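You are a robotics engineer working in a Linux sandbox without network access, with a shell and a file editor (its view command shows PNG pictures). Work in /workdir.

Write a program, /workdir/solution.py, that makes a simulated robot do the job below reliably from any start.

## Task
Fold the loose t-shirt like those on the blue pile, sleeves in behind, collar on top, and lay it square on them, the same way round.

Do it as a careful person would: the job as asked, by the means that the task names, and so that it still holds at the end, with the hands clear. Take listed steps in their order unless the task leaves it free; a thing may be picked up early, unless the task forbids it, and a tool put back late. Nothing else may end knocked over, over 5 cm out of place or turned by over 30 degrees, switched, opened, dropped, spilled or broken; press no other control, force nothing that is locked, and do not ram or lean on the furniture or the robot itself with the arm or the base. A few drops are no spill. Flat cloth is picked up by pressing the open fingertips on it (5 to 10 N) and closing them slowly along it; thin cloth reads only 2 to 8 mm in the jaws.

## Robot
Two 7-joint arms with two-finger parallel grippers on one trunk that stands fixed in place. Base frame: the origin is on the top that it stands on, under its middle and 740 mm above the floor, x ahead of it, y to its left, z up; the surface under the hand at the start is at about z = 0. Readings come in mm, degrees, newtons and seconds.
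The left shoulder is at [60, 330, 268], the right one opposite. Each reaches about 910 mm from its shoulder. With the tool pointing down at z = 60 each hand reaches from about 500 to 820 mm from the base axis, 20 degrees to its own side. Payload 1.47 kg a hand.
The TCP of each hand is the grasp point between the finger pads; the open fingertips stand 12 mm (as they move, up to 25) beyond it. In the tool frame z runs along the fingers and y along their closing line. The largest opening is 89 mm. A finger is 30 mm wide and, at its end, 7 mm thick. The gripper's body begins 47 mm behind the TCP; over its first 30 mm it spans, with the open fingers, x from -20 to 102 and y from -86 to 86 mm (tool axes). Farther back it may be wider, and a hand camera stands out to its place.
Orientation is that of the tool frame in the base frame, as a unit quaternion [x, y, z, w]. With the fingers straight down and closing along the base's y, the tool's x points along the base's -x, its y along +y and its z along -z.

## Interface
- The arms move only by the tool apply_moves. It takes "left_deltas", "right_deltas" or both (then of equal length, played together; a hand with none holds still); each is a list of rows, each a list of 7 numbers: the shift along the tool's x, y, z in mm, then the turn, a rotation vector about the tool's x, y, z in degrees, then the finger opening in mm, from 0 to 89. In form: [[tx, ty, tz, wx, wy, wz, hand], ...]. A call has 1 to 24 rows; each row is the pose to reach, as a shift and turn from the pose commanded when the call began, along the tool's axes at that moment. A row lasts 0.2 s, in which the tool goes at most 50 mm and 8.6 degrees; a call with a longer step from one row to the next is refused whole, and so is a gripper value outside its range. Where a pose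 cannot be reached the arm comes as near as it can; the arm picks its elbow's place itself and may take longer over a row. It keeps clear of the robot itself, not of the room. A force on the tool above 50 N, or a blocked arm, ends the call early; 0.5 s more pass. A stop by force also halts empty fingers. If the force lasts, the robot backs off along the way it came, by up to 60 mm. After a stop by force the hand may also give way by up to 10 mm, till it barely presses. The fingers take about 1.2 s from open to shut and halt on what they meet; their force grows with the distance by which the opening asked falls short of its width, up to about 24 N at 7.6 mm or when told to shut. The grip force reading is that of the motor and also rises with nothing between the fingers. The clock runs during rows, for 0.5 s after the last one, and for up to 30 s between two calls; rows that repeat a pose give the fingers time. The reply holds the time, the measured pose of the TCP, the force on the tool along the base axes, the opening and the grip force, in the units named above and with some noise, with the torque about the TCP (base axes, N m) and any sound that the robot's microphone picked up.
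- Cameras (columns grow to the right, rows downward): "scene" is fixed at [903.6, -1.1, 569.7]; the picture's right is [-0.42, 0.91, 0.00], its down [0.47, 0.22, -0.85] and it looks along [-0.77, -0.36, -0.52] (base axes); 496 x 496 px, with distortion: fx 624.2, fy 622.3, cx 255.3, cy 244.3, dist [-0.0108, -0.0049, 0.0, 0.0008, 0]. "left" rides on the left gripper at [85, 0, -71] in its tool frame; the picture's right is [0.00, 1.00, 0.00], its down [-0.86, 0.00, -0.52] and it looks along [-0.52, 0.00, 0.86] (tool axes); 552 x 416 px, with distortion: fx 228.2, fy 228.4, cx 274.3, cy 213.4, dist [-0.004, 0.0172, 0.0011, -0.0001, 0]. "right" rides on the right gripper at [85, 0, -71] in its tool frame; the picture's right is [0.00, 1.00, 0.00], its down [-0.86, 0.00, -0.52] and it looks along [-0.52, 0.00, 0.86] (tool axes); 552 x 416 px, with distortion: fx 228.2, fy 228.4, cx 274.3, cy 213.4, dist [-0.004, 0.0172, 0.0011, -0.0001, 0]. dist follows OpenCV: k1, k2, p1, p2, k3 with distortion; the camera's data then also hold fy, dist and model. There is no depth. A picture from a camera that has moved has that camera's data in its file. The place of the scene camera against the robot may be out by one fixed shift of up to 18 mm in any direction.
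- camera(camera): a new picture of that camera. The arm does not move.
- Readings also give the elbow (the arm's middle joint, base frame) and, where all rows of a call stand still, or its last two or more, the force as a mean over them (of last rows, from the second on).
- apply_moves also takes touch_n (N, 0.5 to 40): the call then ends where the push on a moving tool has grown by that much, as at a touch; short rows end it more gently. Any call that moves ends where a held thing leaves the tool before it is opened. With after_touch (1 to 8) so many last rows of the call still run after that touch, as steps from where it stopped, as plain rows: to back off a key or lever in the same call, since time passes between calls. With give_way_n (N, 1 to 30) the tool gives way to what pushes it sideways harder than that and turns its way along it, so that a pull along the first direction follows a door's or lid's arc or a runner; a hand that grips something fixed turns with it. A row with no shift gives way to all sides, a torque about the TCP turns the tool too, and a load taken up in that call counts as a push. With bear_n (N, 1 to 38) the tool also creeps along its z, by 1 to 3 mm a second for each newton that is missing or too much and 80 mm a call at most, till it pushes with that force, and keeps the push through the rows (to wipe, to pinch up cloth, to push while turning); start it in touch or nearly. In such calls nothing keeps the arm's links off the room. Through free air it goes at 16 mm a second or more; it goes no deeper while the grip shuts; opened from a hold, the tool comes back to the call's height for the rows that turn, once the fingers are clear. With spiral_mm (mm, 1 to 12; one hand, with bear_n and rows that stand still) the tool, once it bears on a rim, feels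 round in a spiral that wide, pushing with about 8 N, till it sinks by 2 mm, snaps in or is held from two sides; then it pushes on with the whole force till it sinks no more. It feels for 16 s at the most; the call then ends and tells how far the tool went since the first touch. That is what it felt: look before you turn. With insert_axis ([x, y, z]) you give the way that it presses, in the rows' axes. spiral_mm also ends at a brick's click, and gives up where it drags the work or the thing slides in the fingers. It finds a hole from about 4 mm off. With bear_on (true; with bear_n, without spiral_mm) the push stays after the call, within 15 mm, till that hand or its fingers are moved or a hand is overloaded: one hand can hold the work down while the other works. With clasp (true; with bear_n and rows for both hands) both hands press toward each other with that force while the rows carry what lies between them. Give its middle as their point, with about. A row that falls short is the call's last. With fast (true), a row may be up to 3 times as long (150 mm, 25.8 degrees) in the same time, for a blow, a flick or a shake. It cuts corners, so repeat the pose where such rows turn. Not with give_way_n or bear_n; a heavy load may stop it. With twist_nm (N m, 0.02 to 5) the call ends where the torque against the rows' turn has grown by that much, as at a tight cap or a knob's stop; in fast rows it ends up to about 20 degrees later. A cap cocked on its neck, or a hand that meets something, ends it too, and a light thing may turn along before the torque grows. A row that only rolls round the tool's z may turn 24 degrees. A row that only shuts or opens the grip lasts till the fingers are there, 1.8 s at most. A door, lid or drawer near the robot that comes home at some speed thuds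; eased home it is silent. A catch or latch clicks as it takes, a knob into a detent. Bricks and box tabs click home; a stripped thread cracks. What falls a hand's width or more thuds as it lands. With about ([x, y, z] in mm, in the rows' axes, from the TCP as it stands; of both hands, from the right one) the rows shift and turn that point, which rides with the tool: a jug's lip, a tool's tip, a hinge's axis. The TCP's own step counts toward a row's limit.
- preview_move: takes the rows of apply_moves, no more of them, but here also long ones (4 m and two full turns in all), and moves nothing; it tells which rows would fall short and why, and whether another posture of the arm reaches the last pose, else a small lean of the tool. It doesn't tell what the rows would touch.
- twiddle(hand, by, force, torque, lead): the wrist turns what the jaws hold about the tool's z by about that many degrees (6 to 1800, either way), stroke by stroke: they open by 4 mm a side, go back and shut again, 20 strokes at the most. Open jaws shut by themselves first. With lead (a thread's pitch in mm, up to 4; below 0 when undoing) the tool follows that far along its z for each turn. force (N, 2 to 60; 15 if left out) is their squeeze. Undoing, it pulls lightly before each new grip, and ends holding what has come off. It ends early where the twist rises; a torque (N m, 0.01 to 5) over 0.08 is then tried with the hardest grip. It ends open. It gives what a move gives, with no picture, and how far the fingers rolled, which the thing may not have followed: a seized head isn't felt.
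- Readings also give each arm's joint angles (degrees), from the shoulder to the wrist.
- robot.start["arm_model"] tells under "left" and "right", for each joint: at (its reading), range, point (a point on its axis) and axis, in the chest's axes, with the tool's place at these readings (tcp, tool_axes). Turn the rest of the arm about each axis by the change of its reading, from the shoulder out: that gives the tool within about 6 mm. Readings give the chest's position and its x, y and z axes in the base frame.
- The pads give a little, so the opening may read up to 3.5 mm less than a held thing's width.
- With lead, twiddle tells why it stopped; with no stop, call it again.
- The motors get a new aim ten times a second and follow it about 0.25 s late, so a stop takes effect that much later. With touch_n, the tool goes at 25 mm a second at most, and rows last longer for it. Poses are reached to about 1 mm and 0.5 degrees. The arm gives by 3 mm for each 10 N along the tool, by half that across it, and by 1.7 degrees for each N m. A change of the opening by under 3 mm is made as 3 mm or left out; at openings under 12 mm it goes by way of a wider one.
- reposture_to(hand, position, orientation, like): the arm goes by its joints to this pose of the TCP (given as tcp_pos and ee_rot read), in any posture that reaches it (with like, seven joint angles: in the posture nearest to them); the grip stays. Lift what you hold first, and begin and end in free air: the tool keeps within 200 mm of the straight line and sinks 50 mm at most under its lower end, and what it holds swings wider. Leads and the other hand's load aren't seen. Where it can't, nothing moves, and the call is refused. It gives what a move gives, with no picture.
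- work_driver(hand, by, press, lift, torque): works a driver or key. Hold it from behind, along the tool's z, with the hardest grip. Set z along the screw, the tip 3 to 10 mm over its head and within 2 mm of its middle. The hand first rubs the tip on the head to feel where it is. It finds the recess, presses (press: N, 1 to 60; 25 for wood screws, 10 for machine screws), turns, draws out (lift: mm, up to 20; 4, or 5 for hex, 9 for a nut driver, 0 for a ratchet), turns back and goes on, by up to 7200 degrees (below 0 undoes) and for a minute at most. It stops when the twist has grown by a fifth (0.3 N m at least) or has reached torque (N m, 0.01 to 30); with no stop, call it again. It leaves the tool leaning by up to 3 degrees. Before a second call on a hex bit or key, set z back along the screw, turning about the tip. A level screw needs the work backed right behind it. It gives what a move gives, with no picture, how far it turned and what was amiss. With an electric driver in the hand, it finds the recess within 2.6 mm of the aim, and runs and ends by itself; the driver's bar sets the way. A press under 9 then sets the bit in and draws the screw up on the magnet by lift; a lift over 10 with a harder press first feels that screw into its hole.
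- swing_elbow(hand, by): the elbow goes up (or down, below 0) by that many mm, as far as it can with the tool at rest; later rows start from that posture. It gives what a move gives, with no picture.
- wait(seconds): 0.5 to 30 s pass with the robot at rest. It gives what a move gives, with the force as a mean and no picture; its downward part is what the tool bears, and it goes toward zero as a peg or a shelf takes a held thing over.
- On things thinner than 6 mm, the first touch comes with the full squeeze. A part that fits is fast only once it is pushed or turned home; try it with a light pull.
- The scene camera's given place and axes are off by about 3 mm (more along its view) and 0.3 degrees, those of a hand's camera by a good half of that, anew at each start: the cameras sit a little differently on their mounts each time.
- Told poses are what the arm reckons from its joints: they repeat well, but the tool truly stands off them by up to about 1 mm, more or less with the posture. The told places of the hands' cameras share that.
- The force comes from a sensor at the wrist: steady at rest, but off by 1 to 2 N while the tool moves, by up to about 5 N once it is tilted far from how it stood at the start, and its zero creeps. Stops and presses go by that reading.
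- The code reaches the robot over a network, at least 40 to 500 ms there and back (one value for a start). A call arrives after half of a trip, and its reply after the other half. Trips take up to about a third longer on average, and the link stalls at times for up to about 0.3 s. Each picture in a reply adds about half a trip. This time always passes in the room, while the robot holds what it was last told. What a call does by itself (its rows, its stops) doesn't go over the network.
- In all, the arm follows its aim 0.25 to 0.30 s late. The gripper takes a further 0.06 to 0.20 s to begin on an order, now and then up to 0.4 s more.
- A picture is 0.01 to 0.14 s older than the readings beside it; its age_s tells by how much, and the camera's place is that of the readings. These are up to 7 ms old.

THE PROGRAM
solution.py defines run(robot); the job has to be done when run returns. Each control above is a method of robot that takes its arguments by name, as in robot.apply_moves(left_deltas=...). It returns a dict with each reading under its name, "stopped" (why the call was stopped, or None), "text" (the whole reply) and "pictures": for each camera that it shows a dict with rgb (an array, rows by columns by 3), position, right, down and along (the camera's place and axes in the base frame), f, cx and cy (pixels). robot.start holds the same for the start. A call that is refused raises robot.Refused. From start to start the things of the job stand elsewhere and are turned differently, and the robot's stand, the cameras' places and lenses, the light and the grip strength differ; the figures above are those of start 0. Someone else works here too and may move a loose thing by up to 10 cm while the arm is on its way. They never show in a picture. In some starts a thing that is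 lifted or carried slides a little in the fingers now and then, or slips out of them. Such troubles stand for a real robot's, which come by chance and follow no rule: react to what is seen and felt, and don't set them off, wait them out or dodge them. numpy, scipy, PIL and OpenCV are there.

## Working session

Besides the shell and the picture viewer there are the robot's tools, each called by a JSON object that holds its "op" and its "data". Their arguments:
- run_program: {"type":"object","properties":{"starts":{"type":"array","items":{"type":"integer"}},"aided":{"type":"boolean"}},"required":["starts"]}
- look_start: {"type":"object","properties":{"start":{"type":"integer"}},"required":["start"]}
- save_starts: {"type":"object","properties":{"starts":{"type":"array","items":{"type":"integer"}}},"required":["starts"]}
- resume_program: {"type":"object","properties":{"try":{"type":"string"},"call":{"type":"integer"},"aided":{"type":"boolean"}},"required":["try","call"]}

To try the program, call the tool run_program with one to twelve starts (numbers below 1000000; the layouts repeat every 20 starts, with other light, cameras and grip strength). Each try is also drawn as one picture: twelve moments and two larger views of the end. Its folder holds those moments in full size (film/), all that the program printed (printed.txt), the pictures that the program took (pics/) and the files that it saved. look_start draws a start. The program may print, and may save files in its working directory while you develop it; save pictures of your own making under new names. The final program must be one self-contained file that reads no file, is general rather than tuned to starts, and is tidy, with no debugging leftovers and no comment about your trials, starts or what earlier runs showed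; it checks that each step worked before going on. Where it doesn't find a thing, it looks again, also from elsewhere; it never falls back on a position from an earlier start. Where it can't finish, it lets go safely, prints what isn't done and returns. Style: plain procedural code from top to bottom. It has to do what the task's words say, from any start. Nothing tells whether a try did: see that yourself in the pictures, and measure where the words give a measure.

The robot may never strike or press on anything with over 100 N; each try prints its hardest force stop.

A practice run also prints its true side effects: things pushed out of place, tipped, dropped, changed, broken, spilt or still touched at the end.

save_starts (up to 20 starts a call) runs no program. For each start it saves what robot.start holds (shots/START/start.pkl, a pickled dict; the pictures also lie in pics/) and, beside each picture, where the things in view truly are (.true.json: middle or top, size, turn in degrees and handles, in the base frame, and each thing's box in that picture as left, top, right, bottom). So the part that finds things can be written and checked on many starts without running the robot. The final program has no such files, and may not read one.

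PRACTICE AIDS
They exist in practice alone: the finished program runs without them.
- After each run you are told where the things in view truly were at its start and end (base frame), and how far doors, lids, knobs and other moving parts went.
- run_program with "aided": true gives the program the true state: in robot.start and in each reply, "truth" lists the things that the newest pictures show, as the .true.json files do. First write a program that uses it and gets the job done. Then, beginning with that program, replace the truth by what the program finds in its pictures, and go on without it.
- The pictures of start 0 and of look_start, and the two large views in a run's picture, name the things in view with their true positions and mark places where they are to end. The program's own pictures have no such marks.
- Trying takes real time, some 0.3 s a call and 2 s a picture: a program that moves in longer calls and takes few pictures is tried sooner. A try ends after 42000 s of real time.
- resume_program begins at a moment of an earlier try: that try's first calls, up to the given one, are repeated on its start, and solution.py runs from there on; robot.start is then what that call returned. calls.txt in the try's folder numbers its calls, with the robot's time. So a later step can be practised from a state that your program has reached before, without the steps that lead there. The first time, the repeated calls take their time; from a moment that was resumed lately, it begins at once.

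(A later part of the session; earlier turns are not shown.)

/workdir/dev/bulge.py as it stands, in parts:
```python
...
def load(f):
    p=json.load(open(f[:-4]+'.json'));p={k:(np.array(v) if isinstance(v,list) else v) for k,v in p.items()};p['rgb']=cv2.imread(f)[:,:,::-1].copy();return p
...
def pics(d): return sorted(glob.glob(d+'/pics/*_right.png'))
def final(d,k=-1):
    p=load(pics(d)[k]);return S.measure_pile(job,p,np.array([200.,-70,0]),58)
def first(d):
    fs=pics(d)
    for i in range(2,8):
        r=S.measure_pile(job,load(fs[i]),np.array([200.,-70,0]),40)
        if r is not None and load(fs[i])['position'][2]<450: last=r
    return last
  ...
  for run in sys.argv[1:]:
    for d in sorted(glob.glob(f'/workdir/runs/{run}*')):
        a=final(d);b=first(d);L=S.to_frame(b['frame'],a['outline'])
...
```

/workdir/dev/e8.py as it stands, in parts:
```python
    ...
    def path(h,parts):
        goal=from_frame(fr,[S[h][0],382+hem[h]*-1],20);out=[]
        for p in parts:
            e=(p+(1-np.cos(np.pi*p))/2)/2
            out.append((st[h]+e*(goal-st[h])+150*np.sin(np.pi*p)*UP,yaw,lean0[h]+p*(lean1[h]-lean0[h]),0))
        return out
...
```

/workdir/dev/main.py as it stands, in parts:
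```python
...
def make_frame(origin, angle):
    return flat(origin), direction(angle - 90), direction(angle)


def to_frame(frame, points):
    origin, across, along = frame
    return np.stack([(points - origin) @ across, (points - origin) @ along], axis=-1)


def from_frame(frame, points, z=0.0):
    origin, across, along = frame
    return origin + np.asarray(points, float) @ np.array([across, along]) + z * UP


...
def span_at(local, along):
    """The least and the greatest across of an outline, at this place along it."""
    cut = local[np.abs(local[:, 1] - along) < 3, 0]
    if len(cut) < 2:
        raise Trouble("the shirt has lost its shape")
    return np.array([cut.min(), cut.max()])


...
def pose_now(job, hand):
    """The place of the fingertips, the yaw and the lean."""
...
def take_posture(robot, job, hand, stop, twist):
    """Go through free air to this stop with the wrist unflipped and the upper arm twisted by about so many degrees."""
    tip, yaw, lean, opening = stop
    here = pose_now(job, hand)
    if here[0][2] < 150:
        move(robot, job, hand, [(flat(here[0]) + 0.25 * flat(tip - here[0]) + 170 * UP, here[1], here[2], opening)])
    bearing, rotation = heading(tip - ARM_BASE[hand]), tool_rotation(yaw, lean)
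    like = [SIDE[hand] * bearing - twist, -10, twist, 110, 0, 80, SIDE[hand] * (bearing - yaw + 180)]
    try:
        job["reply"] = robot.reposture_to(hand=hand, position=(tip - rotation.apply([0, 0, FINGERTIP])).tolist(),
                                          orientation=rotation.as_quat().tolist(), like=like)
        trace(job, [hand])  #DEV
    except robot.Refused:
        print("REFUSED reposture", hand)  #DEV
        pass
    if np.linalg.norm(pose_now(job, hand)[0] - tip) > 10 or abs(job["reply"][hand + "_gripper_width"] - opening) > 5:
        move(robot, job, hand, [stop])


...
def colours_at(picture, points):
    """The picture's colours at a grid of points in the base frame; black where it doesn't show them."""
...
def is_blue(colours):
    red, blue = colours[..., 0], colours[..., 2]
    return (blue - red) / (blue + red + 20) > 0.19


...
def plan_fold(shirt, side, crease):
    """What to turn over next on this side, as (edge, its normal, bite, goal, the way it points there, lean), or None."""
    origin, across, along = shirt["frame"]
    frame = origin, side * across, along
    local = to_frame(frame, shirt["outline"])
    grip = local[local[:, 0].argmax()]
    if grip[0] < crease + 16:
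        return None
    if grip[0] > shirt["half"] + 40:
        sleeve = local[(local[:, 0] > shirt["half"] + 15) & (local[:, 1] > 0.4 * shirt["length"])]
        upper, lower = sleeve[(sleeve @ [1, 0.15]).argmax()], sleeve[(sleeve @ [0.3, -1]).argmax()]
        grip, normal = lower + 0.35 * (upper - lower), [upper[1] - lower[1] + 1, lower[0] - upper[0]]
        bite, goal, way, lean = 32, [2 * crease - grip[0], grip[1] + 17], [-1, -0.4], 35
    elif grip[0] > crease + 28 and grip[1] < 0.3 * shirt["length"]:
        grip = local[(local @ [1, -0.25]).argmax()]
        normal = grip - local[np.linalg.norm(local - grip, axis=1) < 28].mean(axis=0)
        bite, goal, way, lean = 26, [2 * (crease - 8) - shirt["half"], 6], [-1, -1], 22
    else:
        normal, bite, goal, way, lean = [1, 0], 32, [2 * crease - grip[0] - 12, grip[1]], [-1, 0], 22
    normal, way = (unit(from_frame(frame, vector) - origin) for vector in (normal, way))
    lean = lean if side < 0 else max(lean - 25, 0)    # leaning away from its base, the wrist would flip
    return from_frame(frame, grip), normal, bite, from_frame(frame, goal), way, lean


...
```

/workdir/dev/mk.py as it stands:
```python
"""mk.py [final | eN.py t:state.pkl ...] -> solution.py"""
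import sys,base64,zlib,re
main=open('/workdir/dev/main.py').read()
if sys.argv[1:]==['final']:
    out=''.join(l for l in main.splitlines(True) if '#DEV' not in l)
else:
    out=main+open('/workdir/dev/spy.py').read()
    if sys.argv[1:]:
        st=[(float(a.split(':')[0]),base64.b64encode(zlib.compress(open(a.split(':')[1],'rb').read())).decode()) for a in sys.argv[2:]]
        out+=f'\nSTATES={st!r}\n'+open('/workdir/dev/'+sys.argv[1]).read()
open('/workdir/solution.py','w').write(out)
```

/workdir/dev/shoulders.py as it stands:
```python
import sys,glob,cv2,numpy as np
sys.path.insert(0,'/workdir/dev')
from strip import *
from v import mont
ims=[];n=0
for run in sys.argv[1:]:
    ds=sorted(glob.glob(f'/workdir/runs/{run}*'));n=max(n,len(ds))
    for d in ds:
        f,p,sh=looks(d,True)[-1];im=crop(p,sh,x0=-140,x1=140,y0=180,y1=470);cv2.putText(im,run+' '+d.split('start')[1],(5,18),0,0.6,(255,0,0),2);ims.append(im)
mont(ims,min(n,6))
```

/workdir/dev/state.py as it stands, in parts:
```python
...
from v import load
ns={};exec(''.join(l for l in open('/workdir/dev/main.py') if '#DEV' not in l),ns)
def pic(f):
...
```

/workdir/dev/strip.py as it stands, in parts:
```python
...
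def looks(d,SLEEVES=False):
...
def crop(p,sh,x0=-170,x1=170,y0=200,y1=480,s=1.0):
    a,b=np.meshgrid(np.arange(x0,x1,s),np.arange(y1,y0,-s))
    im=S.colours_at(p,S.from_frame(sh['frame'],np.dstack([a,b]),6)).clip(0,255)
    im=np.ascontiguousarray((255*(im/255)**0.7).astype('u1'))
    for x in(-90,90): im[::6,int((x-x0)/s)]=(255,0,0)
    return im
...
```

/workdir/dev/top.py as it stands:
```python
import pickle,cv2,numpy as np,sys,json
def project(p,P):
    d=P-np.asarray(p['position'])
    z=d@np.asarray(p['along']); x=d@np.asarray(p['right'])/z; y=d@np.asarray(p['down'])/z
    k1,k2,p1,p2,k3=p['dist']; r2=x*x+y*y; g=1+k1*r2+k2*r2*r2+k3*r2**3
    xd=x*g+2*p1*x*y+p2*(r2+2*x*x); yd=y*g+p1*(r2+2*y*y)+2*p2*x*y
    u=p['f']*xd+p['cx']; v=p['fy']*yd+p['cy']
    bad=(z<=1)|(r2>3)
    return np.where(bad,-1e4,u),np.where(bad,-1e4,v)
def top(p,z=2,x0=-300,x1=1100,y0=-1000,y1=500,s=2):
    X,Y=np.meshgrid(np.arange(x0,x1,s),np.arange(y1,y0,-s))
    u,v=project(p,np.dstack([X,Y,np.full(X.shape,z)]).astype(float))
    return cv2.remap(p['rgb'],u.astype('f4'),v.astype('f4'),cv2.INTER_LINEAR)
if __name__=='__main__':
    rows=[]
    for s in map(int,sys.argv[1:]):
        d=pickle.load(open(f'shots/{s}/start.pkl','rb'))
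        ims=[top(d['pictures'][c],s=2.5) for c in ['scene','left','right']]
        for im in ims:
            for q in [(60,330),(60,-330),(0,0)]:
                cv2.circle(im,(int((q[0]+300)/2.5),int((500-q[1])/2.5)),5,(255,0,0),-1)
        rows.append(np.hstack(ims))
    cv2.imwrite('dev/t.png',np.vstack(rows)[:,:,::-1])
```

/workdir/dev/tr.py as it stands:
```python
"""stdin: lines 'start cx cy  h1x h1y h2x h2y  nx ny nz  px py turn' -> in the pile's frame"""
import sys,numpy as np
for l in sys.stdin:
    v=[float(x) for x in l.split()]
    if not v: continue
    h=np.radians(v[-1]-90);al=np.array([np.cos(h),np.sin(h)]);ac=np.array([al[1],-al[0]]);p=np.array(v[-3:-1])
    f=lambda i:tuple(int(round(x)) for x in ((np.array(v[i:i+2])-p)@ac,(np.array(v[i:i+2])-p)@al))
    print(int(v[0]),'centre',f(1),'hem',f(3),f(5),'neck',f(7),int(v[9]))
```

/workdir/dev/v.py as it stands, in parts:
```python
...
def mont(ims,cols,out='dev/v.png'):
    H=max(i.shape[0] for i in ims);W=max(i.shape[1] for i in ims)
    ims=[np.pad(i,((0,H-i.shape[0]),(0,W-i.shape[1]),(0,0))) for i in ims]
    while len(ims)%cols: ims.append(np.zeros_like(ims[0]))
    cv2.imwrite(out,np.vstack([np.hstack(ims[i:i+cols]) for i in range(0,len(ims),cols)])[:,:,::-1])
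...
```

{"op": "run_program", "data": {"starts": [141,145,150,158,155,152], "aided": true}}

```text
start 141: the program ran to its end; ended at 56 s after 28 calls; force stops 0; side effects: none; picture: runs/062_start141/film.png
truly, at the start (base frame, mm): blue t-shirt middle [471.0, -428.0, 2.0], its own corners (two of the hem, then the upper outer ends) [[373.0, -696.0, 2.0], [185.0, -421.0, 2.0], [423.0, -155.0, 3.0], [707.0, -571.0, 3.0]], the middle of its top edge [638.0, -313.0, 2.0], 100% lying open; folded blue t-shirt middle [211.0, -67.0, 31.0], turned 113.0 degrees; folded blue t-shirt middle [202.0, -66.0, 10.0], turned 110.0 degrees
truly, at the end (base frame, mm): blue t-shirt middle [474.0, -424.0, 7.0], its own corners (two of the hem, then the upper outer ends) [[407.0, -648.0, 2.0], [232.0, -403.0, 3.0], [598.0, -403.0, 20.0], [535.0, -313.0, 12.0]], the middle of its top edge [639.0, -317.0, 2.0], 58% lying open
RESULT at280 -92/84 max -95/91 ear 3/6

start 145: the program ran to its end; ended at 58 s after 28 calls; force stops 0; side effects: none; picture: runs/062_start145/film.png
truly, at the start (base frame, mm): blue t-shirt middle [449.0, -402.0, 2.0], its own corners (two of the hem, then the upper outer ends) [[387.0, -680.0, 2.0], [165.0, -432.0, 2.0], [366.0, -137.0, 3.0], [703.0, -513.0, 3.0]], the middle of its top edge [600.0, -266.0, 2.0], 100% lying open; folded blue t-shirt middle [208.0, -56.0, 31.0], turned 141.0 degrees; folded blue t-shirt middle [196.0, -63.0, 10.0], turned 138.0 degrees
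truly, at the end (base frame, mm): blue t-shirt middle [452.0, -399.0, 7.0], its own corners (two of the hem, then the upper outer ends) [[407.0, -629.0, 2.0], [216.0, -414.0, 2.0], [566.0, -368.0, 23.0], [498.0, -281.0, 12.0]], the middle of its top edge [599.0, -268.0, 2.0], 57% lying open
RESULT at280 -92/88 max -94/93 ear 3/5

start 150: the program ran to its end; ended at 49 s after 28 calls; force stops 0; side effects: none; picture: runs/062_start150/film.png
truly, at the start (base frame, mm): blue t-shirt middle [480.0, -423.0, 2.0], its own corners (two of the hem, then the upper outer ends) [[486.0, -709.0, 2.0], [212.0, -520.0, 2.0], [338.0, -186.0, 3.0], [753.0, -472.0, 3.0]], the middle of its top edge [595.0, -256.0, 2.0], 100% lying open; folded blue t-shirt middle [226.0, -66.0, 31.0], turned 140.0 degrees; folded blue t-shirt middle [213.0, -73.0, 10.0], turned 138.0 degrees
truly, at the end (base frame, mm): blue t-shirt middle [487.0, -424.0, 7.0], its own corners (two of the hem, then the upper outer ends) [[473.0, -659.0, 11.0], [258.0, -481.0, 2.0], [605.0, -362.0, 25.0], [514.0, -299.0, 14.0]], the middle of its top edge [596.0, -259.0, 2.0], 56% lying open
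RESULT at280 -85/90 max -85/96 ear 1/6

start 158: the program ran to its end; ended at 48 s after 28 calls; force stops 0; side effects: none; picture: runs/062_start158/film.png
truly, at the start (base frame, mm): blue t-shirt middle [478.0, -394.0, 2.0], its own corners (two of the hem, then the upper outer ends) [[441.0, -677.0, 2.0], [198.0, -449.0, 2.0], [373.0, -138.0, 3.0], [740.0, -483.0, 3.0]], the middle of its top edge [617.0, -247.0, 2.0], 100% lying open; folded blue t-shirt middle [203.0, -83.0, 31.0], turned 156.0 degrees; folded blue t-shirt middle [192.0, -90.0, 10.0], turned 153.0 degrees
truly, at the end (base frame, mm): blue t-shirt middle [484.0, -392.0, 7.0], its own corners (two of the hem, then the upper outer ends) [[453.0, -629.0, 5.0], [245.0, -417.0, 2.0], [603.0, -345.0, 20.0], [538.0, -309.0, 18.0]], the middle of its top edge [616.0, -248.0, 2.0], 58% lying open
RESULT at280 -88/89 max -93/94 ear 5/5

start 155: the program ran to its end; ended at 55 s after 28 calls; force stops 0; side effects: none; picture: runs/062_start155/film.png
truly, at the start (base frame, mm): blue t-shirt middle [492.0, -380.0, 2.0], its own corners (two of the hem, then the upper outer ends) [[487.0, -665.0, 2.0], [220.0, -466.0, 2.0], [357.0, -137.0, 3.0], [763.0, -438.0, 3.0]], the middle of its top edge [612.0, -217.0, 2.0], 100% lying open; folded blue t-shirt middle [196.0, -85.0, 31.0], turned 134.0 degrees; folded blue t-shirt middle [182.0, -86.0, 10.0], turned 131.0 degrees
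truly, at the end (base frame, mm): blue t-shirt middle [496.0, -379.0, 7.0], its own corners (two of the hem, then the upper outer ends) [[398.0, -595.0, 7.0], [270.0, -433.0, 2.0], [613.0, -320.0, 19.0], [524.0, -256.0, 12.0]], the middle of its top edge [611.0, -218.0, 2.0], 56% lying open
RESULT at280 -86/89 max -89/94 ear 3/5

start 152: the program ran to its end; ended at 54 s after 28 calls; force stops 0; side effects: none; picture: runs/062_start152/film.png
truly, at the start (base frame, mm): blue t-shirt middle [469.0, -439.0, 2.0], its own corners (two of the hem, then the upper outer ends) [[390.0, -713.0, 2.0], [184.0, -452.0, 2.0], [402.0, -170.0, 3.0], [715.0, -566.0, 3.0]], the middle of its top edge [628.0, -313.0, 2.0], 100% lying open; folded blue t-shirt middle [244.0, -24.0, 31.0], turned 142.0 degrees; folded blue t-shirt middle [233.0, -33.0, 10.0], turned 140.0 degrees
truly, at the end (base frame, mm): blue t-shirt middle [473.0, -437.0, 7.0], its own corners (two of the hem, then the upper outer ends) [[409.0, -661.0, 2.0], [233.0, -433.0, 2.0], [594.0, -408.0, 24.0], [534.0, -325.0, 16.0]], the middle of its top edge [627.0, -315.0, 2.0], 57% lying open
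RESULT at280 -90/88 max -95/94 ear 5/6
```

```bash
cd /workdir && cp dev/final_056.py solution.py; python3 dev/shoulders.py 062
```

```text
(no output)
```

View /workdir/dev/v.png

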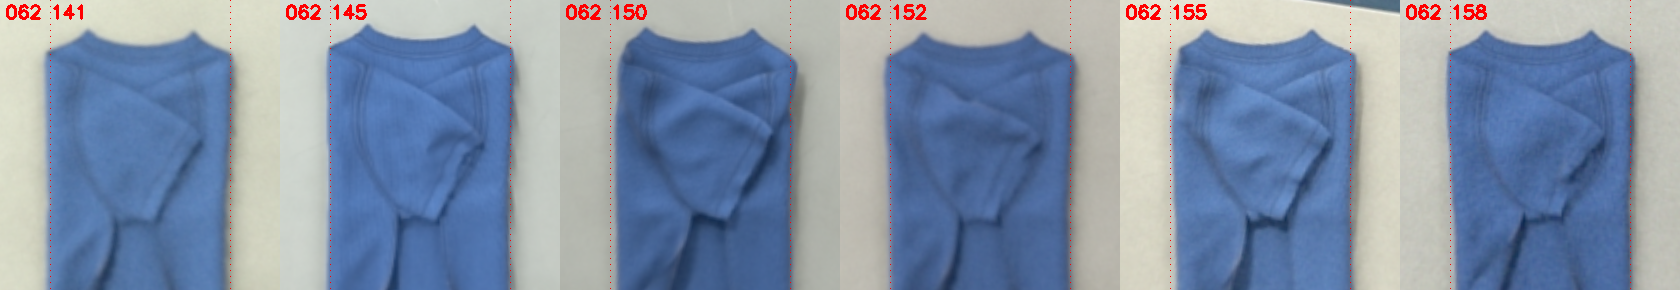

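```bash
cd /workdir && python3 - <<'E'
p='dev/main.py';s=open(p).read()
assert "lower + 0.35 * (upper - lower)" in s and "grip[1] + 17], [-1, -0.4], 35" in s
s=s.replace("lower + 0.35 * (upper - lower)","lower + 0.45 * (upper - lower)").replace("grip[1] + 17], [-1, -0.4], 35","grip[1] + 10], [-1, -0.66], 35")
open(p,'w').write(s)
E
cat > dev/sway.py <<'E'
"""sway.py RUN...: sway as measured while hanging, against the final pose on the pile"""
import sys,glob,cv2,numpy as np
sys.path.insert(0,'/workdir/dev')
from bulge import *
from v import mont
from scipy.spatial.transform import Rotation as R
M=np.array([[0,1,0],[-0.8572,0,-0.515],[-0.515,0,0.8572]]).T
def tool(p):
    Rm=np.array([p['right'],p['down'],p['along']]).T@M.T
    u,_,vt=np.linalg.svd(Rm);Rm=u@vt
    return p['position']-Rm@[85,0,-71],R.from_matrix(Rm)
rows=[];ims=[]
for run in sys.argv[1:]:
    for d in sorted(glob.glob(f'/workdir/runs/{run}*')):
        p=load(pics(d)[-4]);t,r=tool(p)
        tip,yaw,lean=S.pose_now({'reply':{'h_tcp_pos':t,'h_ee_rot':r.as_quat()}},'h')
        fr=S.make_frame(tip,yaw-90)
        ac,al=np.meshgrid(np.arange(-35.,85),np.arange(-60.,65))
        m=S.is_blue(S.colours_at(p,S.from_frame(fr,np.dstack([ac,al]),tip[2]-165)))
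        sway=-35+(m.sum(axis=0)>3).sum()-27
        b=first(d);a=final(d);L=S.to_frame(b['frame'],a['outline'])
        mid=lambda y:S.span_at(L,y).mean()
        rows.append((sway,mid(-65),mid(0),mid(80)));print(d[-12:],f"z={tip[2]:.0f} sway {sway} collar-end {mid(-65):.0f} middle {mid(0):.0f} fold-end {mid(80):.0f}")
rows=np.array(rows);print(rows.mean(0).round(1),rows.std(0).round(1));print(np.corrcoef(rows.T).round(2)[0])
E
python3 dev/sway.py 056 057 058 043 044
```

```text
056_start140 z=273 sway 5 collar-end -0 middle 2 fold-end 5
056_start146 z=271 sway 4 collar-end -9 middle -3 fold-end 2
056_start149 z=273 sway 6 collar-end 2 middle 1 fold-end 0
056_start151 z=276 sway 3 collar-end -1 middle -2 fold-end -0
056_start152 z=272 sway -3 collar-end 5 middle 7 fold-end 8
056_start153 z=273 sway 12 collar-end -7 middle -3 fold-end 3
057_start143 z=269 sway -5 collar-end -0 middle 3 fold-end 6
057_start148 z=276 sway -1 collar-end -2 middle -1 fold-end 3
057_start154 z=272 sway -2 collar-end -3 middle -3 fold-end -2
057_start155 z=268 sway 7 collar-end -2 middle -1 fold-end 1
057_start156 z=272 sway 1 collar-end 1 middle 3 fold-end 7
057_start157 z=269 sway -2 collar-end 5 middle 6 fold-end 5
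058_start141 z=268 sway 7 collar-end -1 middle 4 fold-end 1
058_start142 z=275 sway 9 collar-end 4 middle 3 fold-end 7
058_start144 z=274 sway 4 collar-end -13 middle -8 fold-end -0
058_start145 z=274 sway 5 collar-end 1 middle 4 fold-end 3
058_start147 z=273 sway 10 collar-end 0 middle 4 fold-end 7
058_start150 z=274 sway 2 collar-end -7 middle -5 fold-end -5
058_start158 z=270 sway 2 collar-end 8 middle 6 fold-end 5
058_start159 z=272 sway 2 collar-end 4 middle 3 fold-end 2
043_start121 z=269 sway 7 collar-end 3 middle 5 fold-end 5
043_start122 z=274 sway -1 collar-end -7 middle -2 fold-end -1
043_start123 z=269 sway -1 collar-end -7 middle -2 fold-end 2
043_start127 z=272 sway -4 collar-end -5 middle 1 fold-end 4
043_start130 z=274 sway 8 collar-end 6 middle 4 fold-end 0
043_start139 z=270 sway 3 collar-end 1 middle 2 fold-end 3
044_start124 z=273 sway 8 collar-end -2 middle -3 fold-end -3
044_start125 z=274 sway -1 collar-end -2 middle -2 fold-end 2
044_start128 z=272 sway 7 collar-end -7 middle -3 fold-end 2
044_start134 z=270 sway 2 collar-end -3 middle -0 fold-end 6
044_start137 z=274 sway 1 collar-end 7 middle 7 fold-end 9
044_start138 z=272 sway 2 collar-end -1 middle -2 fold-end 3
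[ 3.  -1.   0.8  2.9] [4.2 4.9 3.7 3.3]
[ 1.   -0.01 -0.07 -0.11]
```

```bash
cd /workdir && python3 dev/mk.py final && cp solution.py dev/final_063.py && diff dev/final_056.py solution.py
```

```text
581,582c581,582
<         grip, normal = lower + 0.35 * (upper - lower), [upper[1] - lower[1] + 1, lower[0] - upper[0]]
<         bite, goal, way, lean = 32, [2 * crease - grip[0], grip[1] + 17], [-1, -0.4], 35
---
>         grip, normal = lower + 0.45 * (upper - lower), [upper[1] - lower[1] + 1, lower[0] - upper[0]]
>         bite, goal, way, lean = 32, [2 * crease - grip[0], grip[1] + 10], [-1, -0.66], 35
```

{"op": "run_program", "data": {"starts": [161,165,170,178,175,164,166,160,162,173], "aided": false}}

```text
start 161: the program ran to its end; ended at 323 s after 140 calls; force stops 0; side effects: none; picture: runs/063_start161/film.png
truly, at the start (base frame, mm): blue t-shirt middle [471.0, -428.0, 2.0], its own corners (two of the hem, then the upper outer ends) [[373.0, -696.0, 2.0], [185.0, -421.0, 2.0], [423.0, -155.0, 3.0], [707.0, -571.0, 3.0]], the middle of its top edge [638.0, -313.0, 2.0], 100% lying open; folded blue t-shirt middle [211.0, -67.0, 31.0], turned 113.0 degrees; folded blue t-shirt middle [202.0, -66.0, 10.0], turned 110.0 degrees
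truly, at the end (base frame, mm): blue t-shirt middle [223.0, -69.0, 53.0], its own corners (two of the hem, then the upper outer ends) [[171.0, -131.0, 43.0], [122.0, -61.0, 44.0], [200.0, -135.0, 55.0], [166.0, -49.0, 65.0]], the middle of its top edge [110.0, -108.0, 43.0], 28% lying open; folded blue t-shirt middle [211.0, -67.0, 31.0], turned 113.0 degrees; folded blue t-shirt middle [202.0, -66.0, 10.0], turned 110.0 degrees
Done: the shirt lies folded on the pile, at most 8 mm over its edges.

start 165: the program ran to its end; ended at 321 s after 159 calls; force stops 0; side effects: none; picture: runs/063_start165/film.png
truly, at the start (base frame, mm): blue t-shirt middle [449.0, -402.0, 2.0], its own corners (two of the hem, then the upper outer ends) [[387.0, -680.0, 2.0], [165.0, -432.0, 2.0], [366.0, -137.0, 3.0], [703.0, -513.0, 3.0]], the middle of its top edge [600.0, -266.0, 2.0], 100% lying open; folded blue t-shirt middle [208.0, -56.0, 31.0], turned 141.0 degrees; folded blue t-shirt middle [196.0, -63.0, 10.0], turned 138.0 degrees
truly, at the end (base frame, mm): blue t-shirt middle [219.0, -51.0, 53.0], its own corners (two of the hem, then the upper outer ends) [[196.0, -154.0, 48.0], [129.0, -93.0, 46.0], [228.0, -119.0, 57.0], [154.0, -54.0, 56.0]], the middle of its top edge [154.0, -146.0, 43.0], 28% lying open; folded blue t-shirt middle [210.0, -55.0, 31.0], turned 141.0 degrees; folded blue t-shirt middle [198.0, -62.0, 10.0], turned 139.0 degrees
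Looking again: the right hand holds no cloth
Done: the shirt lies folded on the pile, at most 15 mm over its edges.

start 170: the program ran to its end; ended at 319 s after 142 calls; force stops 0; side effects: none; picture: runs/063_start170/film.png
truly, at the start (base frame, mm): blue t-shirt middle [480.0, -423.0, 2.0], its own corners (two of the hem, then the upper outer ends) [[486.0, -709.0, 2.0], [212.0, -520.0, 2.0], [338.0, -186.0, 3.0], [753.0, -472.0, 3.0]], the middle of its top edge [595.0, -256.0, 2.0], 100% lying open; folded blue t-shirt middle [226.0, -66.0, 31.0], turned 140.0 degrees; folded blue t-shirt middle [213.0, -73.0, 10.0], turned 138.0 degrees
truly, at the end (base frame, mm): blue t-shirt middle [234.0, -60.0, 54.0], its own corners (two of the hem, then the upper outer ends) [[246.0, -166.0, 45.0], [148.0, -99.0, 48.0], [231.0, -134.0, 55.0], [171.0, -60.0, 55.0]], the middle of its top edge [160.0, -151.0, 43.0], 29% lying open; folded blue t-shirt middle [226.0, -65.0, 31.0], turned 140.0 degrees; folded blue t-shirt middle [213.0, -72.0, 10.0], turned 138.0 degrees
Looking again: the right hand holds no cloth
Done: the shirt lies folded on the pile, at most 7 mm over its edges.

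start 178: the program ran to its end; ended at 339 s after 140 calls; force stops 0; side effects: none; picture: runs/063_start178/film.png
truly, at the start (base frame, mm): blue t-shirt middle [478.0, -394.0, 2.0], its own corners (two of the hem, then the upper outer ends) [[441.0, -677.0, 2.0], [198.0, -449.0, 2.0], [373.0, -138.0, 3.0], [741.0, -483.0, 3.0]], the middle of its top edge [617.0, -246.0, 2.0], 100% lying open; folded blue t-shirt middle [203.0, -83.0, 31.0], turned 156.0 degrees; folded blue t-shirt middle [192.0, -90.0, 10.0], turned 153.0 degrees
truly, at the end (base frame, mm): blue t-shirt middle [202.0, -76.0, 52.0], its own corners (two of the hem, then the upper outer ends) [[216.0, -167.0, 44.0], [128.0, -154.0, 46.0], [227.0, -136.0, 58.0], [145.0, -100.0, 55.0]], the middle of its top edge [154.0, -180.0, 43.0], 29% lying open; folded blue t-shirt middle [203.0, -83.0, 31.0], turned 156.0 degrees; folded blue t-shirt middle [192.0, -90.0, 10.0], turned 153.0 degrees
Done: the shirt lies folded on the pile, at most 15 mm over its edges.

start 175: the program ran to its end; ended at 331 s after 142 calls; force stops 0; side effects: none; picture: runs/063_start175/film.png
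truly, at the start (base frame, mm): blue t-shirt middle [492.0, -379.0, 2.0], its own corners (two of the hem, then the upper outer ends) [[487.0, -665.0, 2.0], [220.0, -466.0, 2.0], [357.0, -137.0, 3.0], [763.0, -438.0, 3.0]], the middle of its top edge [612.0, -217.0, 2.0], 100% lying open; folded blue t-shirt middle [196.0, -85.0, 31.0], turned 134.0 degrees; folded blue t-shirt middle [182.0, -86.0, 10.0], turned 131.0 degrees
truly, at the end (base frame, mm): blue t-shirt middle [211.0, -86.0, 54.0], its own corners (two of the hem, then the upper outer ends) [[186.0, -154.0, 43.0], [129.0, -128.0, 49.0], [210.0, -158.0, 58.0], [144.0, -79.0, 57.0]], the middle of its top edge [134.0, -178.0, 43.0], 28% lying open; folded blue t-shirt middle [196.0, -85.0, 31.0], turned 134.0 degrees; folded blue t-shirt middle [182.0, -86.0, 10.0], turned 131.0 degrees
Done: the shirt lies folded on the pile, at most 16 mm over its edges.

start 164: the program ran to its end; ended at 449 s after 189 calls; force stops 0; side effects: none; picture: runs/063_start164/film.png
truly, at the start (base frame, mm): blue t-shirt middle [484.0, -372.0, 2.0], its own corners (two of the hem, then the upper outer ends) [[477.0, -657.0, 2.0], [211.0, -456.0, 2.0], [352.0, -128.0, 3.0], [754.0, -433.0, 3.0]], the middle of its top edge [606.0, -210.0, 2.0], 100% lying open; folded blue t-shirt middle [204.0, -79.0, 31.0], turned 145.0 degrees; folded blue t-shirt middle [195.0, -89.0, 10.0], turned 143.0 degrees
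truly, at the end (base frame, mm): blue t-shirt middle [218.0, -70.0, 53.0], its own corners (two of the hem, then the upper outer ends) [[195.0, -152.0, 55.0], [129.0, -132.0, 51.0], [245.0, -125.0, 53.0], [169.0, -82.0, 54.0]], the middle of its top edge [152.0, -168.0, 43.0], 27% lying open; folded blue t-shirt middle [206.0, -78.0, 31.0], turned 146.0 degrees; folded blue t-shirt middle [197.0, -88.0, 10.0], turned 143.0 degrees
Looking again: the right hand holds no cloth
Looking again: the right hand holds no cloth
Looking again: the right hand holds no cloth
Looking again: the right hand holds no cloth
Looking again: the right hand holds no cloth
Done: the shirt lies folded on the pile, at most 7 mm over its edges.

start 166: the program ran to its end; ended at 345 s after 150 calls; force stops 0; side effects: none; picture: runs/063_start166/film.png
truly, at the start (base frame, mm): blue t-shirt middle [476.0, -437.0, 2.0], its own corners (two of the hem, then the upper outer ends) [[360.0, -697.0, 2.0], [192.0, -410.0, 2.0], [448.0, -161.0, 3.0], [703.0, -597.0, 3.0]], the middle of its top edge [651.0, -334.0, 2.0], 100% lying open; folded blue t-shirt middle [220.0, -66.0, 31.0], turned 152.0 degrees; folded blue t-shirt middle [211.0, -75.0, 10.0], turned 149.0 degrees
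truly, at the end (base frame, mm): blue t-shirt middle [227.0, -60.0, 52.0], its own corners (two of the hem, then the upper outer ends) [[237.0, -153.0, 50.0], [140.0, -113.0, 44.0], [239.0, -128.0, 59.0], [180.0, -70.0, 54.0]], the middle of its top edge [176.0, -167.0, 43.0], 30% lying open; folded blue t-shirt middle [220.0, -66.0, 31.0], turned 152.0 degrees; folded blue t-shirt middle [211.0, -75.0, 10.0], turned 149.0 degrees
Done: the shirt lies folded on the pile, at most 12 mm over its edges.

start 160: the program ran to its end; ended at 338 s after 157 calls; force stops 0; side effects: none; picture: runs/063_start160/film.png
truly, at the start (base frame, mm): blue t-shirt middle [471.0, -385.0, 2.0], its own corners (two of the hem, then the upper outer ends) [[465.0, -670.0, 2.0], [198.0, -471.0, 2.0], [337.0, -142.0, 3.0], [741.0, -445.0, 3.0]], the middle of its top edge [592.0, -223.0, 2.0], 100% lying open; folded blue t-shirt middle [166.0, -94.0, 31.0], turned 136.0 degrees; folded blue t-shirt middle [152.0, -97.0, 10.0], turned 134.0 degrees
truly, at the end (base frame, mm): blue t-shirt middle [163.0, -93.0, 53.0], its own corners (two of the hem, then the upper outer ends) [[126.0, -169.0, 50.0], [78.0, -129.0, 44.0], [162.0, -167.0, 55.0], [96.0, -86.0, 62.0]], the middle of its top edge [79.0, -175.0, 35.0], 28% lying open; folded blue t-shirt middle [168.0, -92.0, 31.0], turned 136.0 degrees; folded blue t-shirt middle [154.0, -95.0, 10.0], turned 134.0 degrees
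Looking again: the right hand holds no cloth
Done: the shirt lies folded on the pile, at most 10 mm over its edges.

start 162: the program ran to its end; ended at 302 s after 143 calls; force stops 0; side effects: none; picture: runs/063_start162/film.png
truly, at the start (base frame, mm): blue t-shirt middle [501.0, -374.0, 2.0], its own corners (two of the hem, then the upper outer ends) [[481.0, -659.0, 2.0], [225.0, -447.0, 2.0], [379.0, -125.0, 3.0], [768.0, -447.0, 3.0]], the middle of its top edge [630.0, -218.0, 2.0], 100% lying open; folded blue t-shirt middle [199.0, -75.0, 31.0], turned 157.0 degrees; folded blue t-shirt middle [188.0, -82.0, 10.0], turned 154.0 degrees
truly, at the end (base frame, mm): blue t-shirt middle [206.0, -70.0, 53.0], its own corners (two of the hem, then the upper outer ends) [[217.0, -154.0, 52.0], [134.0, -136.0, 46.0], [230.0, -133.0, 55.0], [143.0, -87.0, 57.0]], the middle of its top edge [157.0, -180.0, 43.0], 29% lying open; folded blue t-shirt middle [200.0, -73.0, 31.0], turned 157.0 degrees; folded blue t-shirt middle [189.0, -80.0, 10.0], turned 155.0 degrees
Done: the shirt lies folded on the pile, at most 9 mm over its edges.

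start 173: the program ran to its end; ended at 292 s after 138 calls; force stops 0; side effects: none; picture: runs/063_start173/film.png
truly, at the start (base frame, mm): blue t-shirt middle [441.0, -434.0, 2.0], its own corners (two of the hem, then the upper outer ends) [[357.0, -707.0, 2.0], [156.0, -441.0, 2.0], [380.0, -164.0, 3.0], [685.0, -566.0, 3.0]], the middle of its top edge [603.0, -311.0, 2.0], 100% lying open; folded blue t-shirt middle [175.0, -93.0, 31.0], turned 134.0 degrees; folded blue t-shirt middle [161.0, -94.0, 10.0], turned 131.0 degrees
truly, at the end (base frame, mm): blue t-shirt middle [178.0, -89.0, 53.0], its own corners (two of the hem, then the upper outer ends) [[148.0, -175.0, 51.0], [89.0, -127.0, 59.0], [191.0, -161.0, 53.0], [111.0, -87.0, 56.0]], the middle of its top edge [94.0, -170.0, 43.0], 28% lying open; folded blue t-shirt middle [175.0, -93.0, 31.0], turned 134.0 degrees; folded blue t-shirt middle [161.0, -94.0, 10.0], turned 131.0 degrees
Done: the shirt lies folded on the pile, at most 7 mm over its edges.
```

```bash
cd /workdir && python3 dev/bulge.py 063; python3 dev/w.py $(for s in 160 161 162 164 165 166 170 173 175 178; do echo 063_$s:pR-1; done) cols=5 s=0.8 2>&1 | tail -3
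```

```text
063_start160 pile 171x213 now 182x226 box 187 v -117..107 L: line    1@   0 med   5 ext   99 | R: line    1@ -30 med   2 ext   88
063_start161 pile 176x216 now 185x229 box 190 v -116..111 L: line    1@  65 med   3 ext   90 | R: line    1@  65 med   3 ext  100
063_start162 pile 173x216 now 183x229 box 188 v -117..111 L: line    1@  60 med   4 ext   92 | R: line    1@  70 med   3 ext   96
063_start164 pile 172x213 now 178x224 box 181 v -110..114 L: line    1@ -25 med   2 ext   87 | R: line    2@ -55 med   2 ext   94
063_start165 pile 172x214 now 183x223 box 190 v -113..112 L: line    1@  50 med   2 ext   88 | R: line    4@  95 med   8 ext  103
063_start166 pile 175x218 now 194x235 box 202 v -118..115 L: line    3@ -55 med   9 ext  101 | R: line    1@  -5 med   2 ext  101
063_start170 pile 174x215 now 184x233 box 191 v -115..114 L: line    2@ 100 med   6 ext   95 | R: line    2@ -75 med   2 ext   96
063_start173 pile 174x215 now 178x227 box 186 v -119..110 L: line    2@  75 med   3 ext   93 | R: line    2@ -60 med   8 ext   93
063_start175 pile 173x214 now 183x228 box 189 v -117..112 L: line    2@  80 med   4 ext   84 | R: line    4@  95 med   4 ext  106
063_start178 pile 174x217 now 187x226 box 201 v -117..110 L: line    1@  35 med   5 ext  105 | R: line    3@ -55 med  10 ext   96
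```

View /workdir/dev/v.png

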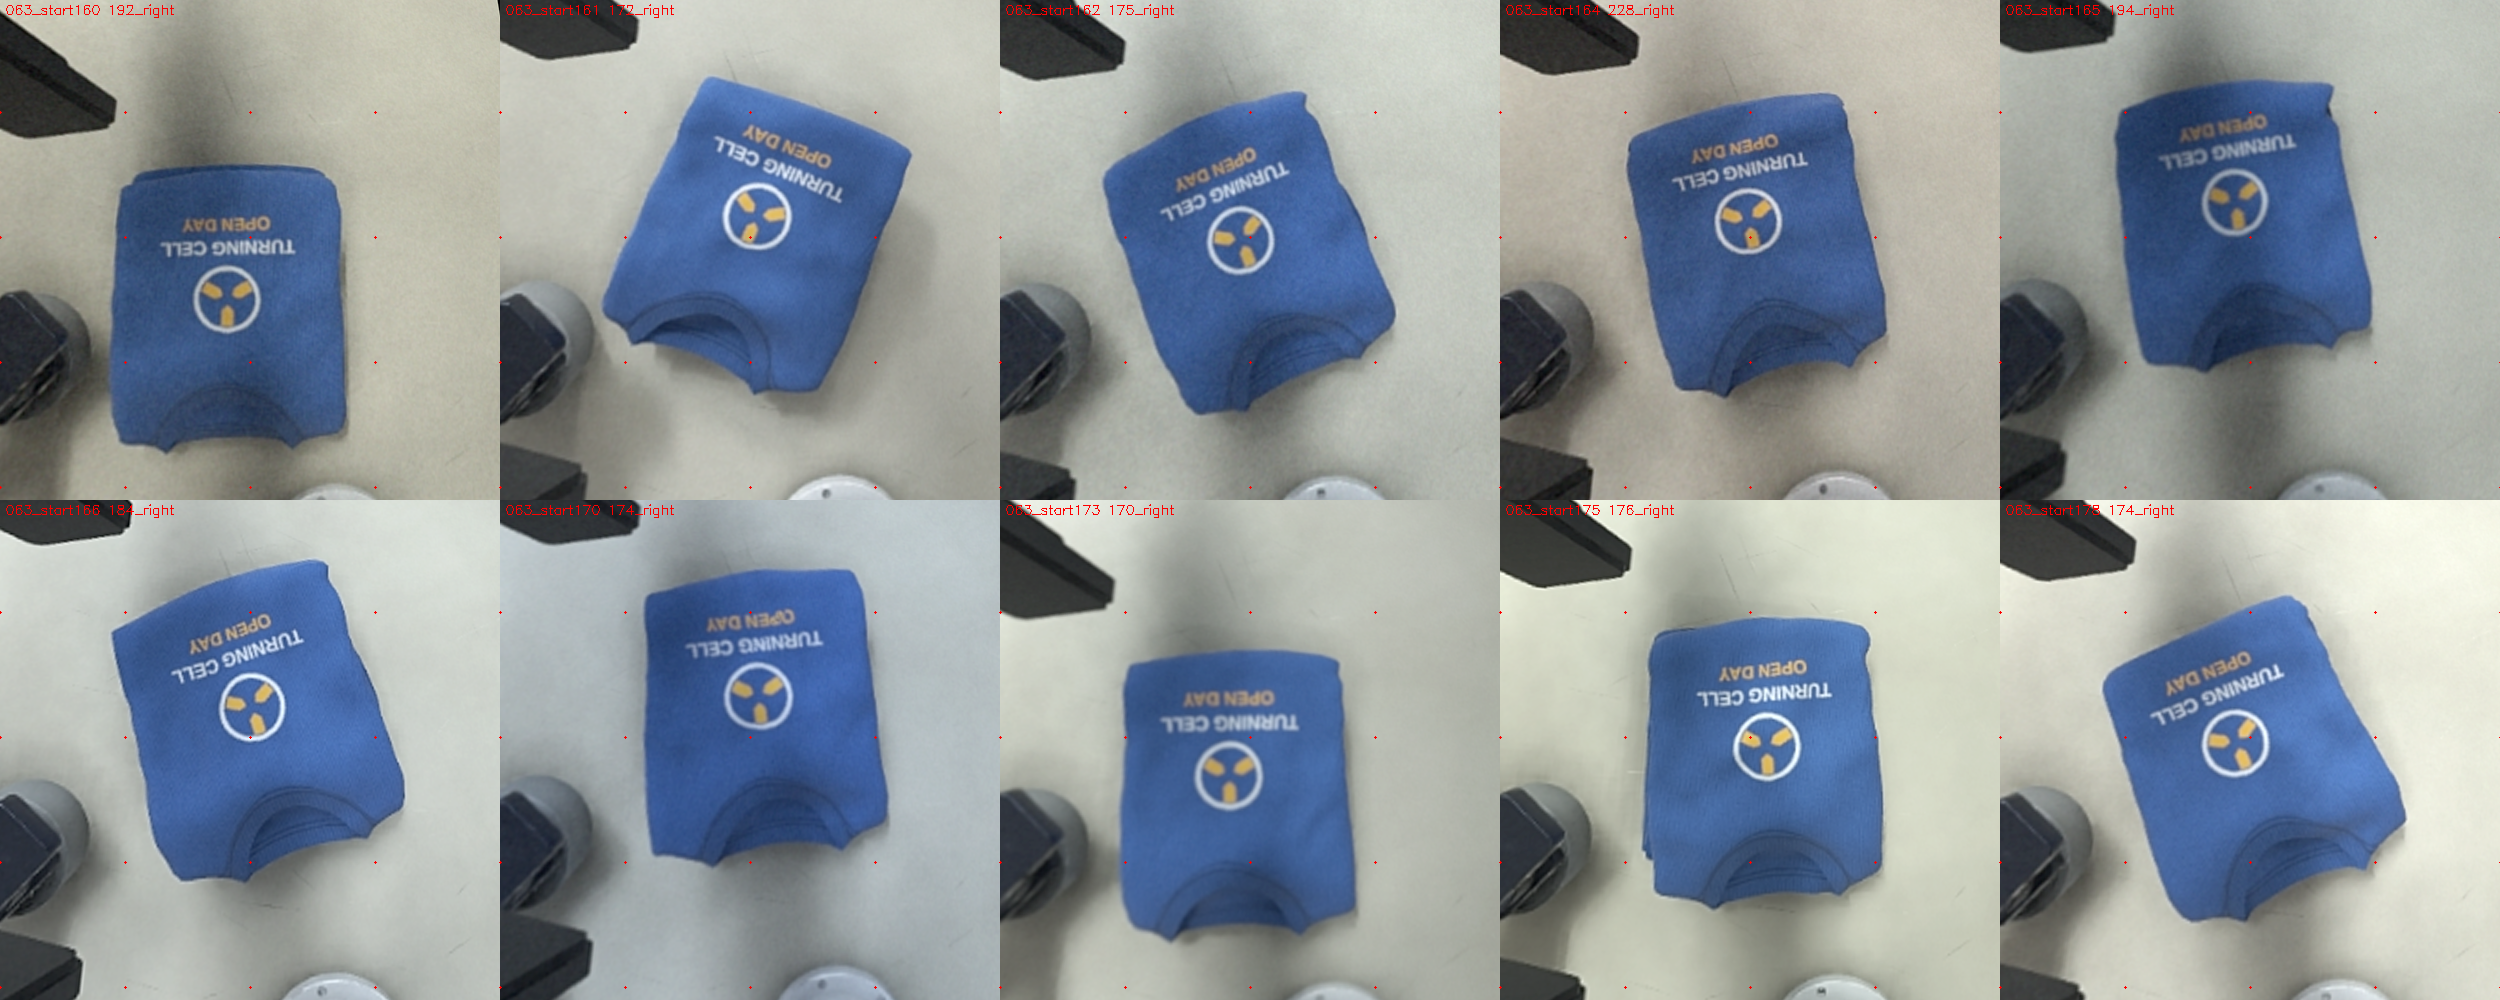

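```bash
cd /workdir; cmp solution.py dev/final_063.py && echo "solution.py = final_063"; python3 dev/tr.py <<'E'
161 223 -69 171 -131 122 -61 110 -108 43 211 -67 113
165 219 -51 196 -154 129 -93 154 -146 43 210 -55 141
170 234 -60 246 -166 148 -99 160 -151 43 226 -65 140
178 202 -76 216 -167 128 -154 154 -180 43 203 -83 156
175 211 -86 186 -154 129 -128 134 -178 43 196 -85 134
164 218 -70 195 -152 129 -132 152 -168 43 206 -78 146
166 227 -60 237 -153 140 -113 176 -167 43 220 -66 152
160 163 -93 126 -169 78 -129 79 -175 35 168 -92 136
162 206 -70 217 -154 134 -136 157 -180 43 200 -73 157
173 178 -89 148 -175 89 -127 94 -170 43 175 -93 134
E
awk '{printf "%s:%s:%s ", $1,$2,substr($4,1,3)}' runs/063_start164/calls.txt | cut -c1-1500; python3 - <<'E'
import sys,glob,cv2,numpy as np
sys.path.insert(0,'/workdir/dev')
from strip import *
from v import mont
ims=[]
for f,p,sh in looks('/workdir/runs/063_start164'):
    im=crop(p,sh,x0=-280,x1=280,y0=-30,y1=480,s=2.0);cv2.putText(im,f[-13:-10],(5,18),0,0.5,(255,0,0),1);ims.append(im)
mont(ims,6,'/workdir/dev/v.png')
E
```

```text
solution.py = final_063
161 centre (7, 10) hem (43, -62) (-40, -80) neck (-2, -109) 43
165 centre (4, 9) hem (51, -86) (-39, -81) neck (14, -106) 43
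170 centre (3, 9) hem (80, -65) (-38, -76) neck (5, -108) 43
178 centre (-4, 6) hem (46, -71) (-40, -95) neck (-5, -109) 43
175 centre (11, 10) hem (43, -55) (-16, -78) neck (24, -109) 43
164 centre (5, 13) hem (32, -67) (-34, -88) neck (6, -105) 43
166 centre (3, 9) hem (56, -69) (-49, -79) neck (9, -110) 43
160 centre (-3, -4) hem (23, -85) (-39, -89) neck (-6, -122) 35
162 centre (4, 5) hem (47, -68) (-36, -84) neck (2, -115) 43
173 centre (-1, 5) hem (40, -76) (-35, -85) neck (-1, -112) 43
1:2.9:rep 2:7.7:rep 3:8.1:cam 4:13.1:rep 5:13.5:cam 6:15.5:rep 7:15.9:cam 8:18.0:rep 9:18.4:cam 10:23.3:rep 11:23.7:cam 12:27.9:app 13:28.3:cam 14:30.1:app 15:31.9:app 16:39.0:app 17:43.1:app 18:46.7:app 19:48.2:app 20:50.2:rep 21:50.6:cam 22:54.2:app 23:54.7:cam 24:56.3:app 25:58.1:app 26:60.7:app 27:63.8:app 28:65.8:app 29:67.7:rep 30:68.1:cam 31:72.0:app 32:72.5:cam 33:74.1:app 34:75.8:app 35:78.4:app 36:81.4:app 37:83.3:app 38:85.9:rep 39:86.3:cam 40:91.0:app 41:91.5:cam 42:93.0:app 43:94.8:app 44:97.4:app 45:100.5:app 46:101.9:app 47:104.5:rep 48:104.9:cam 49:109.4:app 50:109.8:cam 51:111.4:app 52:113.1:app 53:115.9:app 54:119.9:app 55:122.5:app 56:124.5:rep 57:125.0:cam 58:128.7:app 59:129.1:cam 60:130.7:app 61:132.5:app 62:135.1:app 63:137.4:app 64:139.8:app 65:141.7:app 66:144.1:rep 67:144.5:cam 68:148.3:app 69:148.7:cam 70:150.3:app 71:152.0:app 72:154.8:app 73:159.0:app 74:162.6:app 75:164.9:app 76:167.6:rep 77:168.0:cam 78:172.4:app 79:172.8:cam 80:174.3:app 81:176.1:app 82:183.3:app 83:187.4:app 84:191.3:app 85:193.4:app 86:195.3:rep 87:195.7:cam 88:199.4:app 89:199.8:cam 90:201.5:app 91:203.2:app 92:205.8:app 93:208.3:app 94:212.1:app 95:214.2:app 96:217.2:rep 97:217.6:cam 98:222.3:app 99:224.9:app 100:227.6:app 101:230.9:app 102:234.2:app 103:236.8:app 104:239.4:app 105:242.0:app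 106:244.5:app 107:247.0:app 108:249.0:app 109:250.8:app 110:254.3:rep 111:254.7:cam 112:258.5:app 113:260.3:app 114:263.7:app 115:265.0:app 116:266.7:app 117:268.7:rep 118:269.2:cam 119
```

View /workdir/dev/v.png

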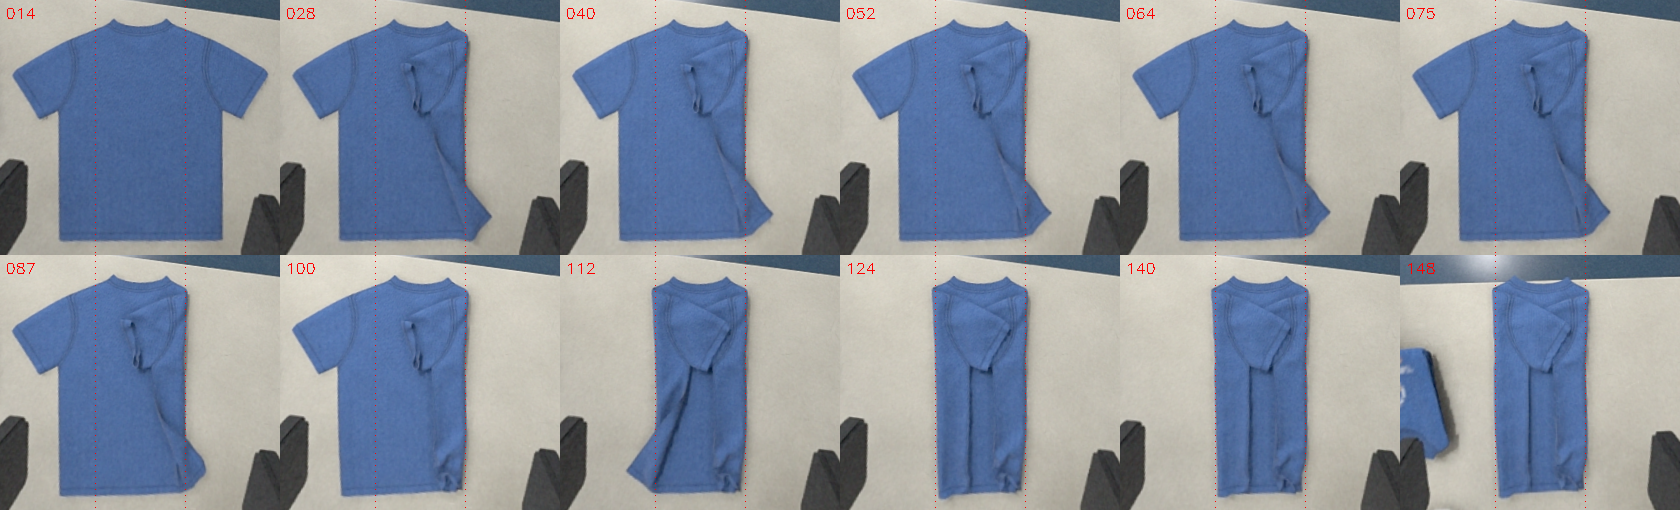

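```bash
cd /workdir && python3 dev/sway.py 063; ls runs/063_start164/pics | grep right.png | head -22 | tr '\n' ' '; python3 - <<'E'
import sys,glob,cv2,numpy as np
sys.path.insert(0,'/workdir/dev')
from bulge import *
from v import mont
ims=[]
def add(d,k,tag):
    f=pics('/workdir/runs/'+d)[k];im=load(f)['rgb'][130:400,130:420];im=cv2.resize(im,None,fx=1.2,fy=1.2);im=np.ascontiguousarray((255*(im/255)**0.7).astype('u1'))
    cv2.putText(im,d[-3:]+' '+f[-13:-10]+' '+tag,(5,18),0,0.55,(255,0,0),2);ims.append(im)
for k in (8,10,12,14,18): add('063_start164',k,'miss' if k<18 else 'held')
for d in ('056_start149','056_start152','057_start143','057_start154','063_start160'): add(d,8,'miss')
for d in ('056_start140','056_start146','058_start141','058_start145','063_start162'): add(d,8,'held')
mont(ims,5,'/workdir/dev/v.png')
E
```

```text
063_start160 z=270 sway 13 collar-end -6 middle -4 fold-end 0
063_start161 z=276 sway 2 collar-end 4 middle 5 fold-end 7
063_start162 z=274 sway 2 collar-end 2 middle 3 fold-end 5
063_start164 z=270 sway 5 collar-end 4 middle 4 fold-end 5
063_start165 z=272 sway 13 collar-end 8 middle 5 fold-end 2
063_start166 z=277 sway 5 collar-end -0 middle 4 fold-end 5
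063_start170 z=272 sway 8 collar-end -0 middle 2 fold-end 7
063_start173 z=275 sway 7 collar-end -0 middle -2 fold-end -4
063_start175 z=272 sway 3 collar-end 10 middle 11 fold-end 6
063_start178 z=277 sway 0 collar-end -4 middle -6 fold-end -5
[5.8 1.8 2.2 2.6] [4.3 4.8 4.7 4.2]
[ 1.   -0.1  -0.13 -0.08]
000_right.png 004_right.png 007_right.png 009_right.png 011_right.png 014_right.png 017_right.png 028_right.png 031_right.png 040_right.png 043_right.png 052_right.png 055_right.png 064_right.png 066_right.png 075_right.png 078_right.png 087_right.png 090_right.png 100_right.png 102_right.png 112_right.png 
```

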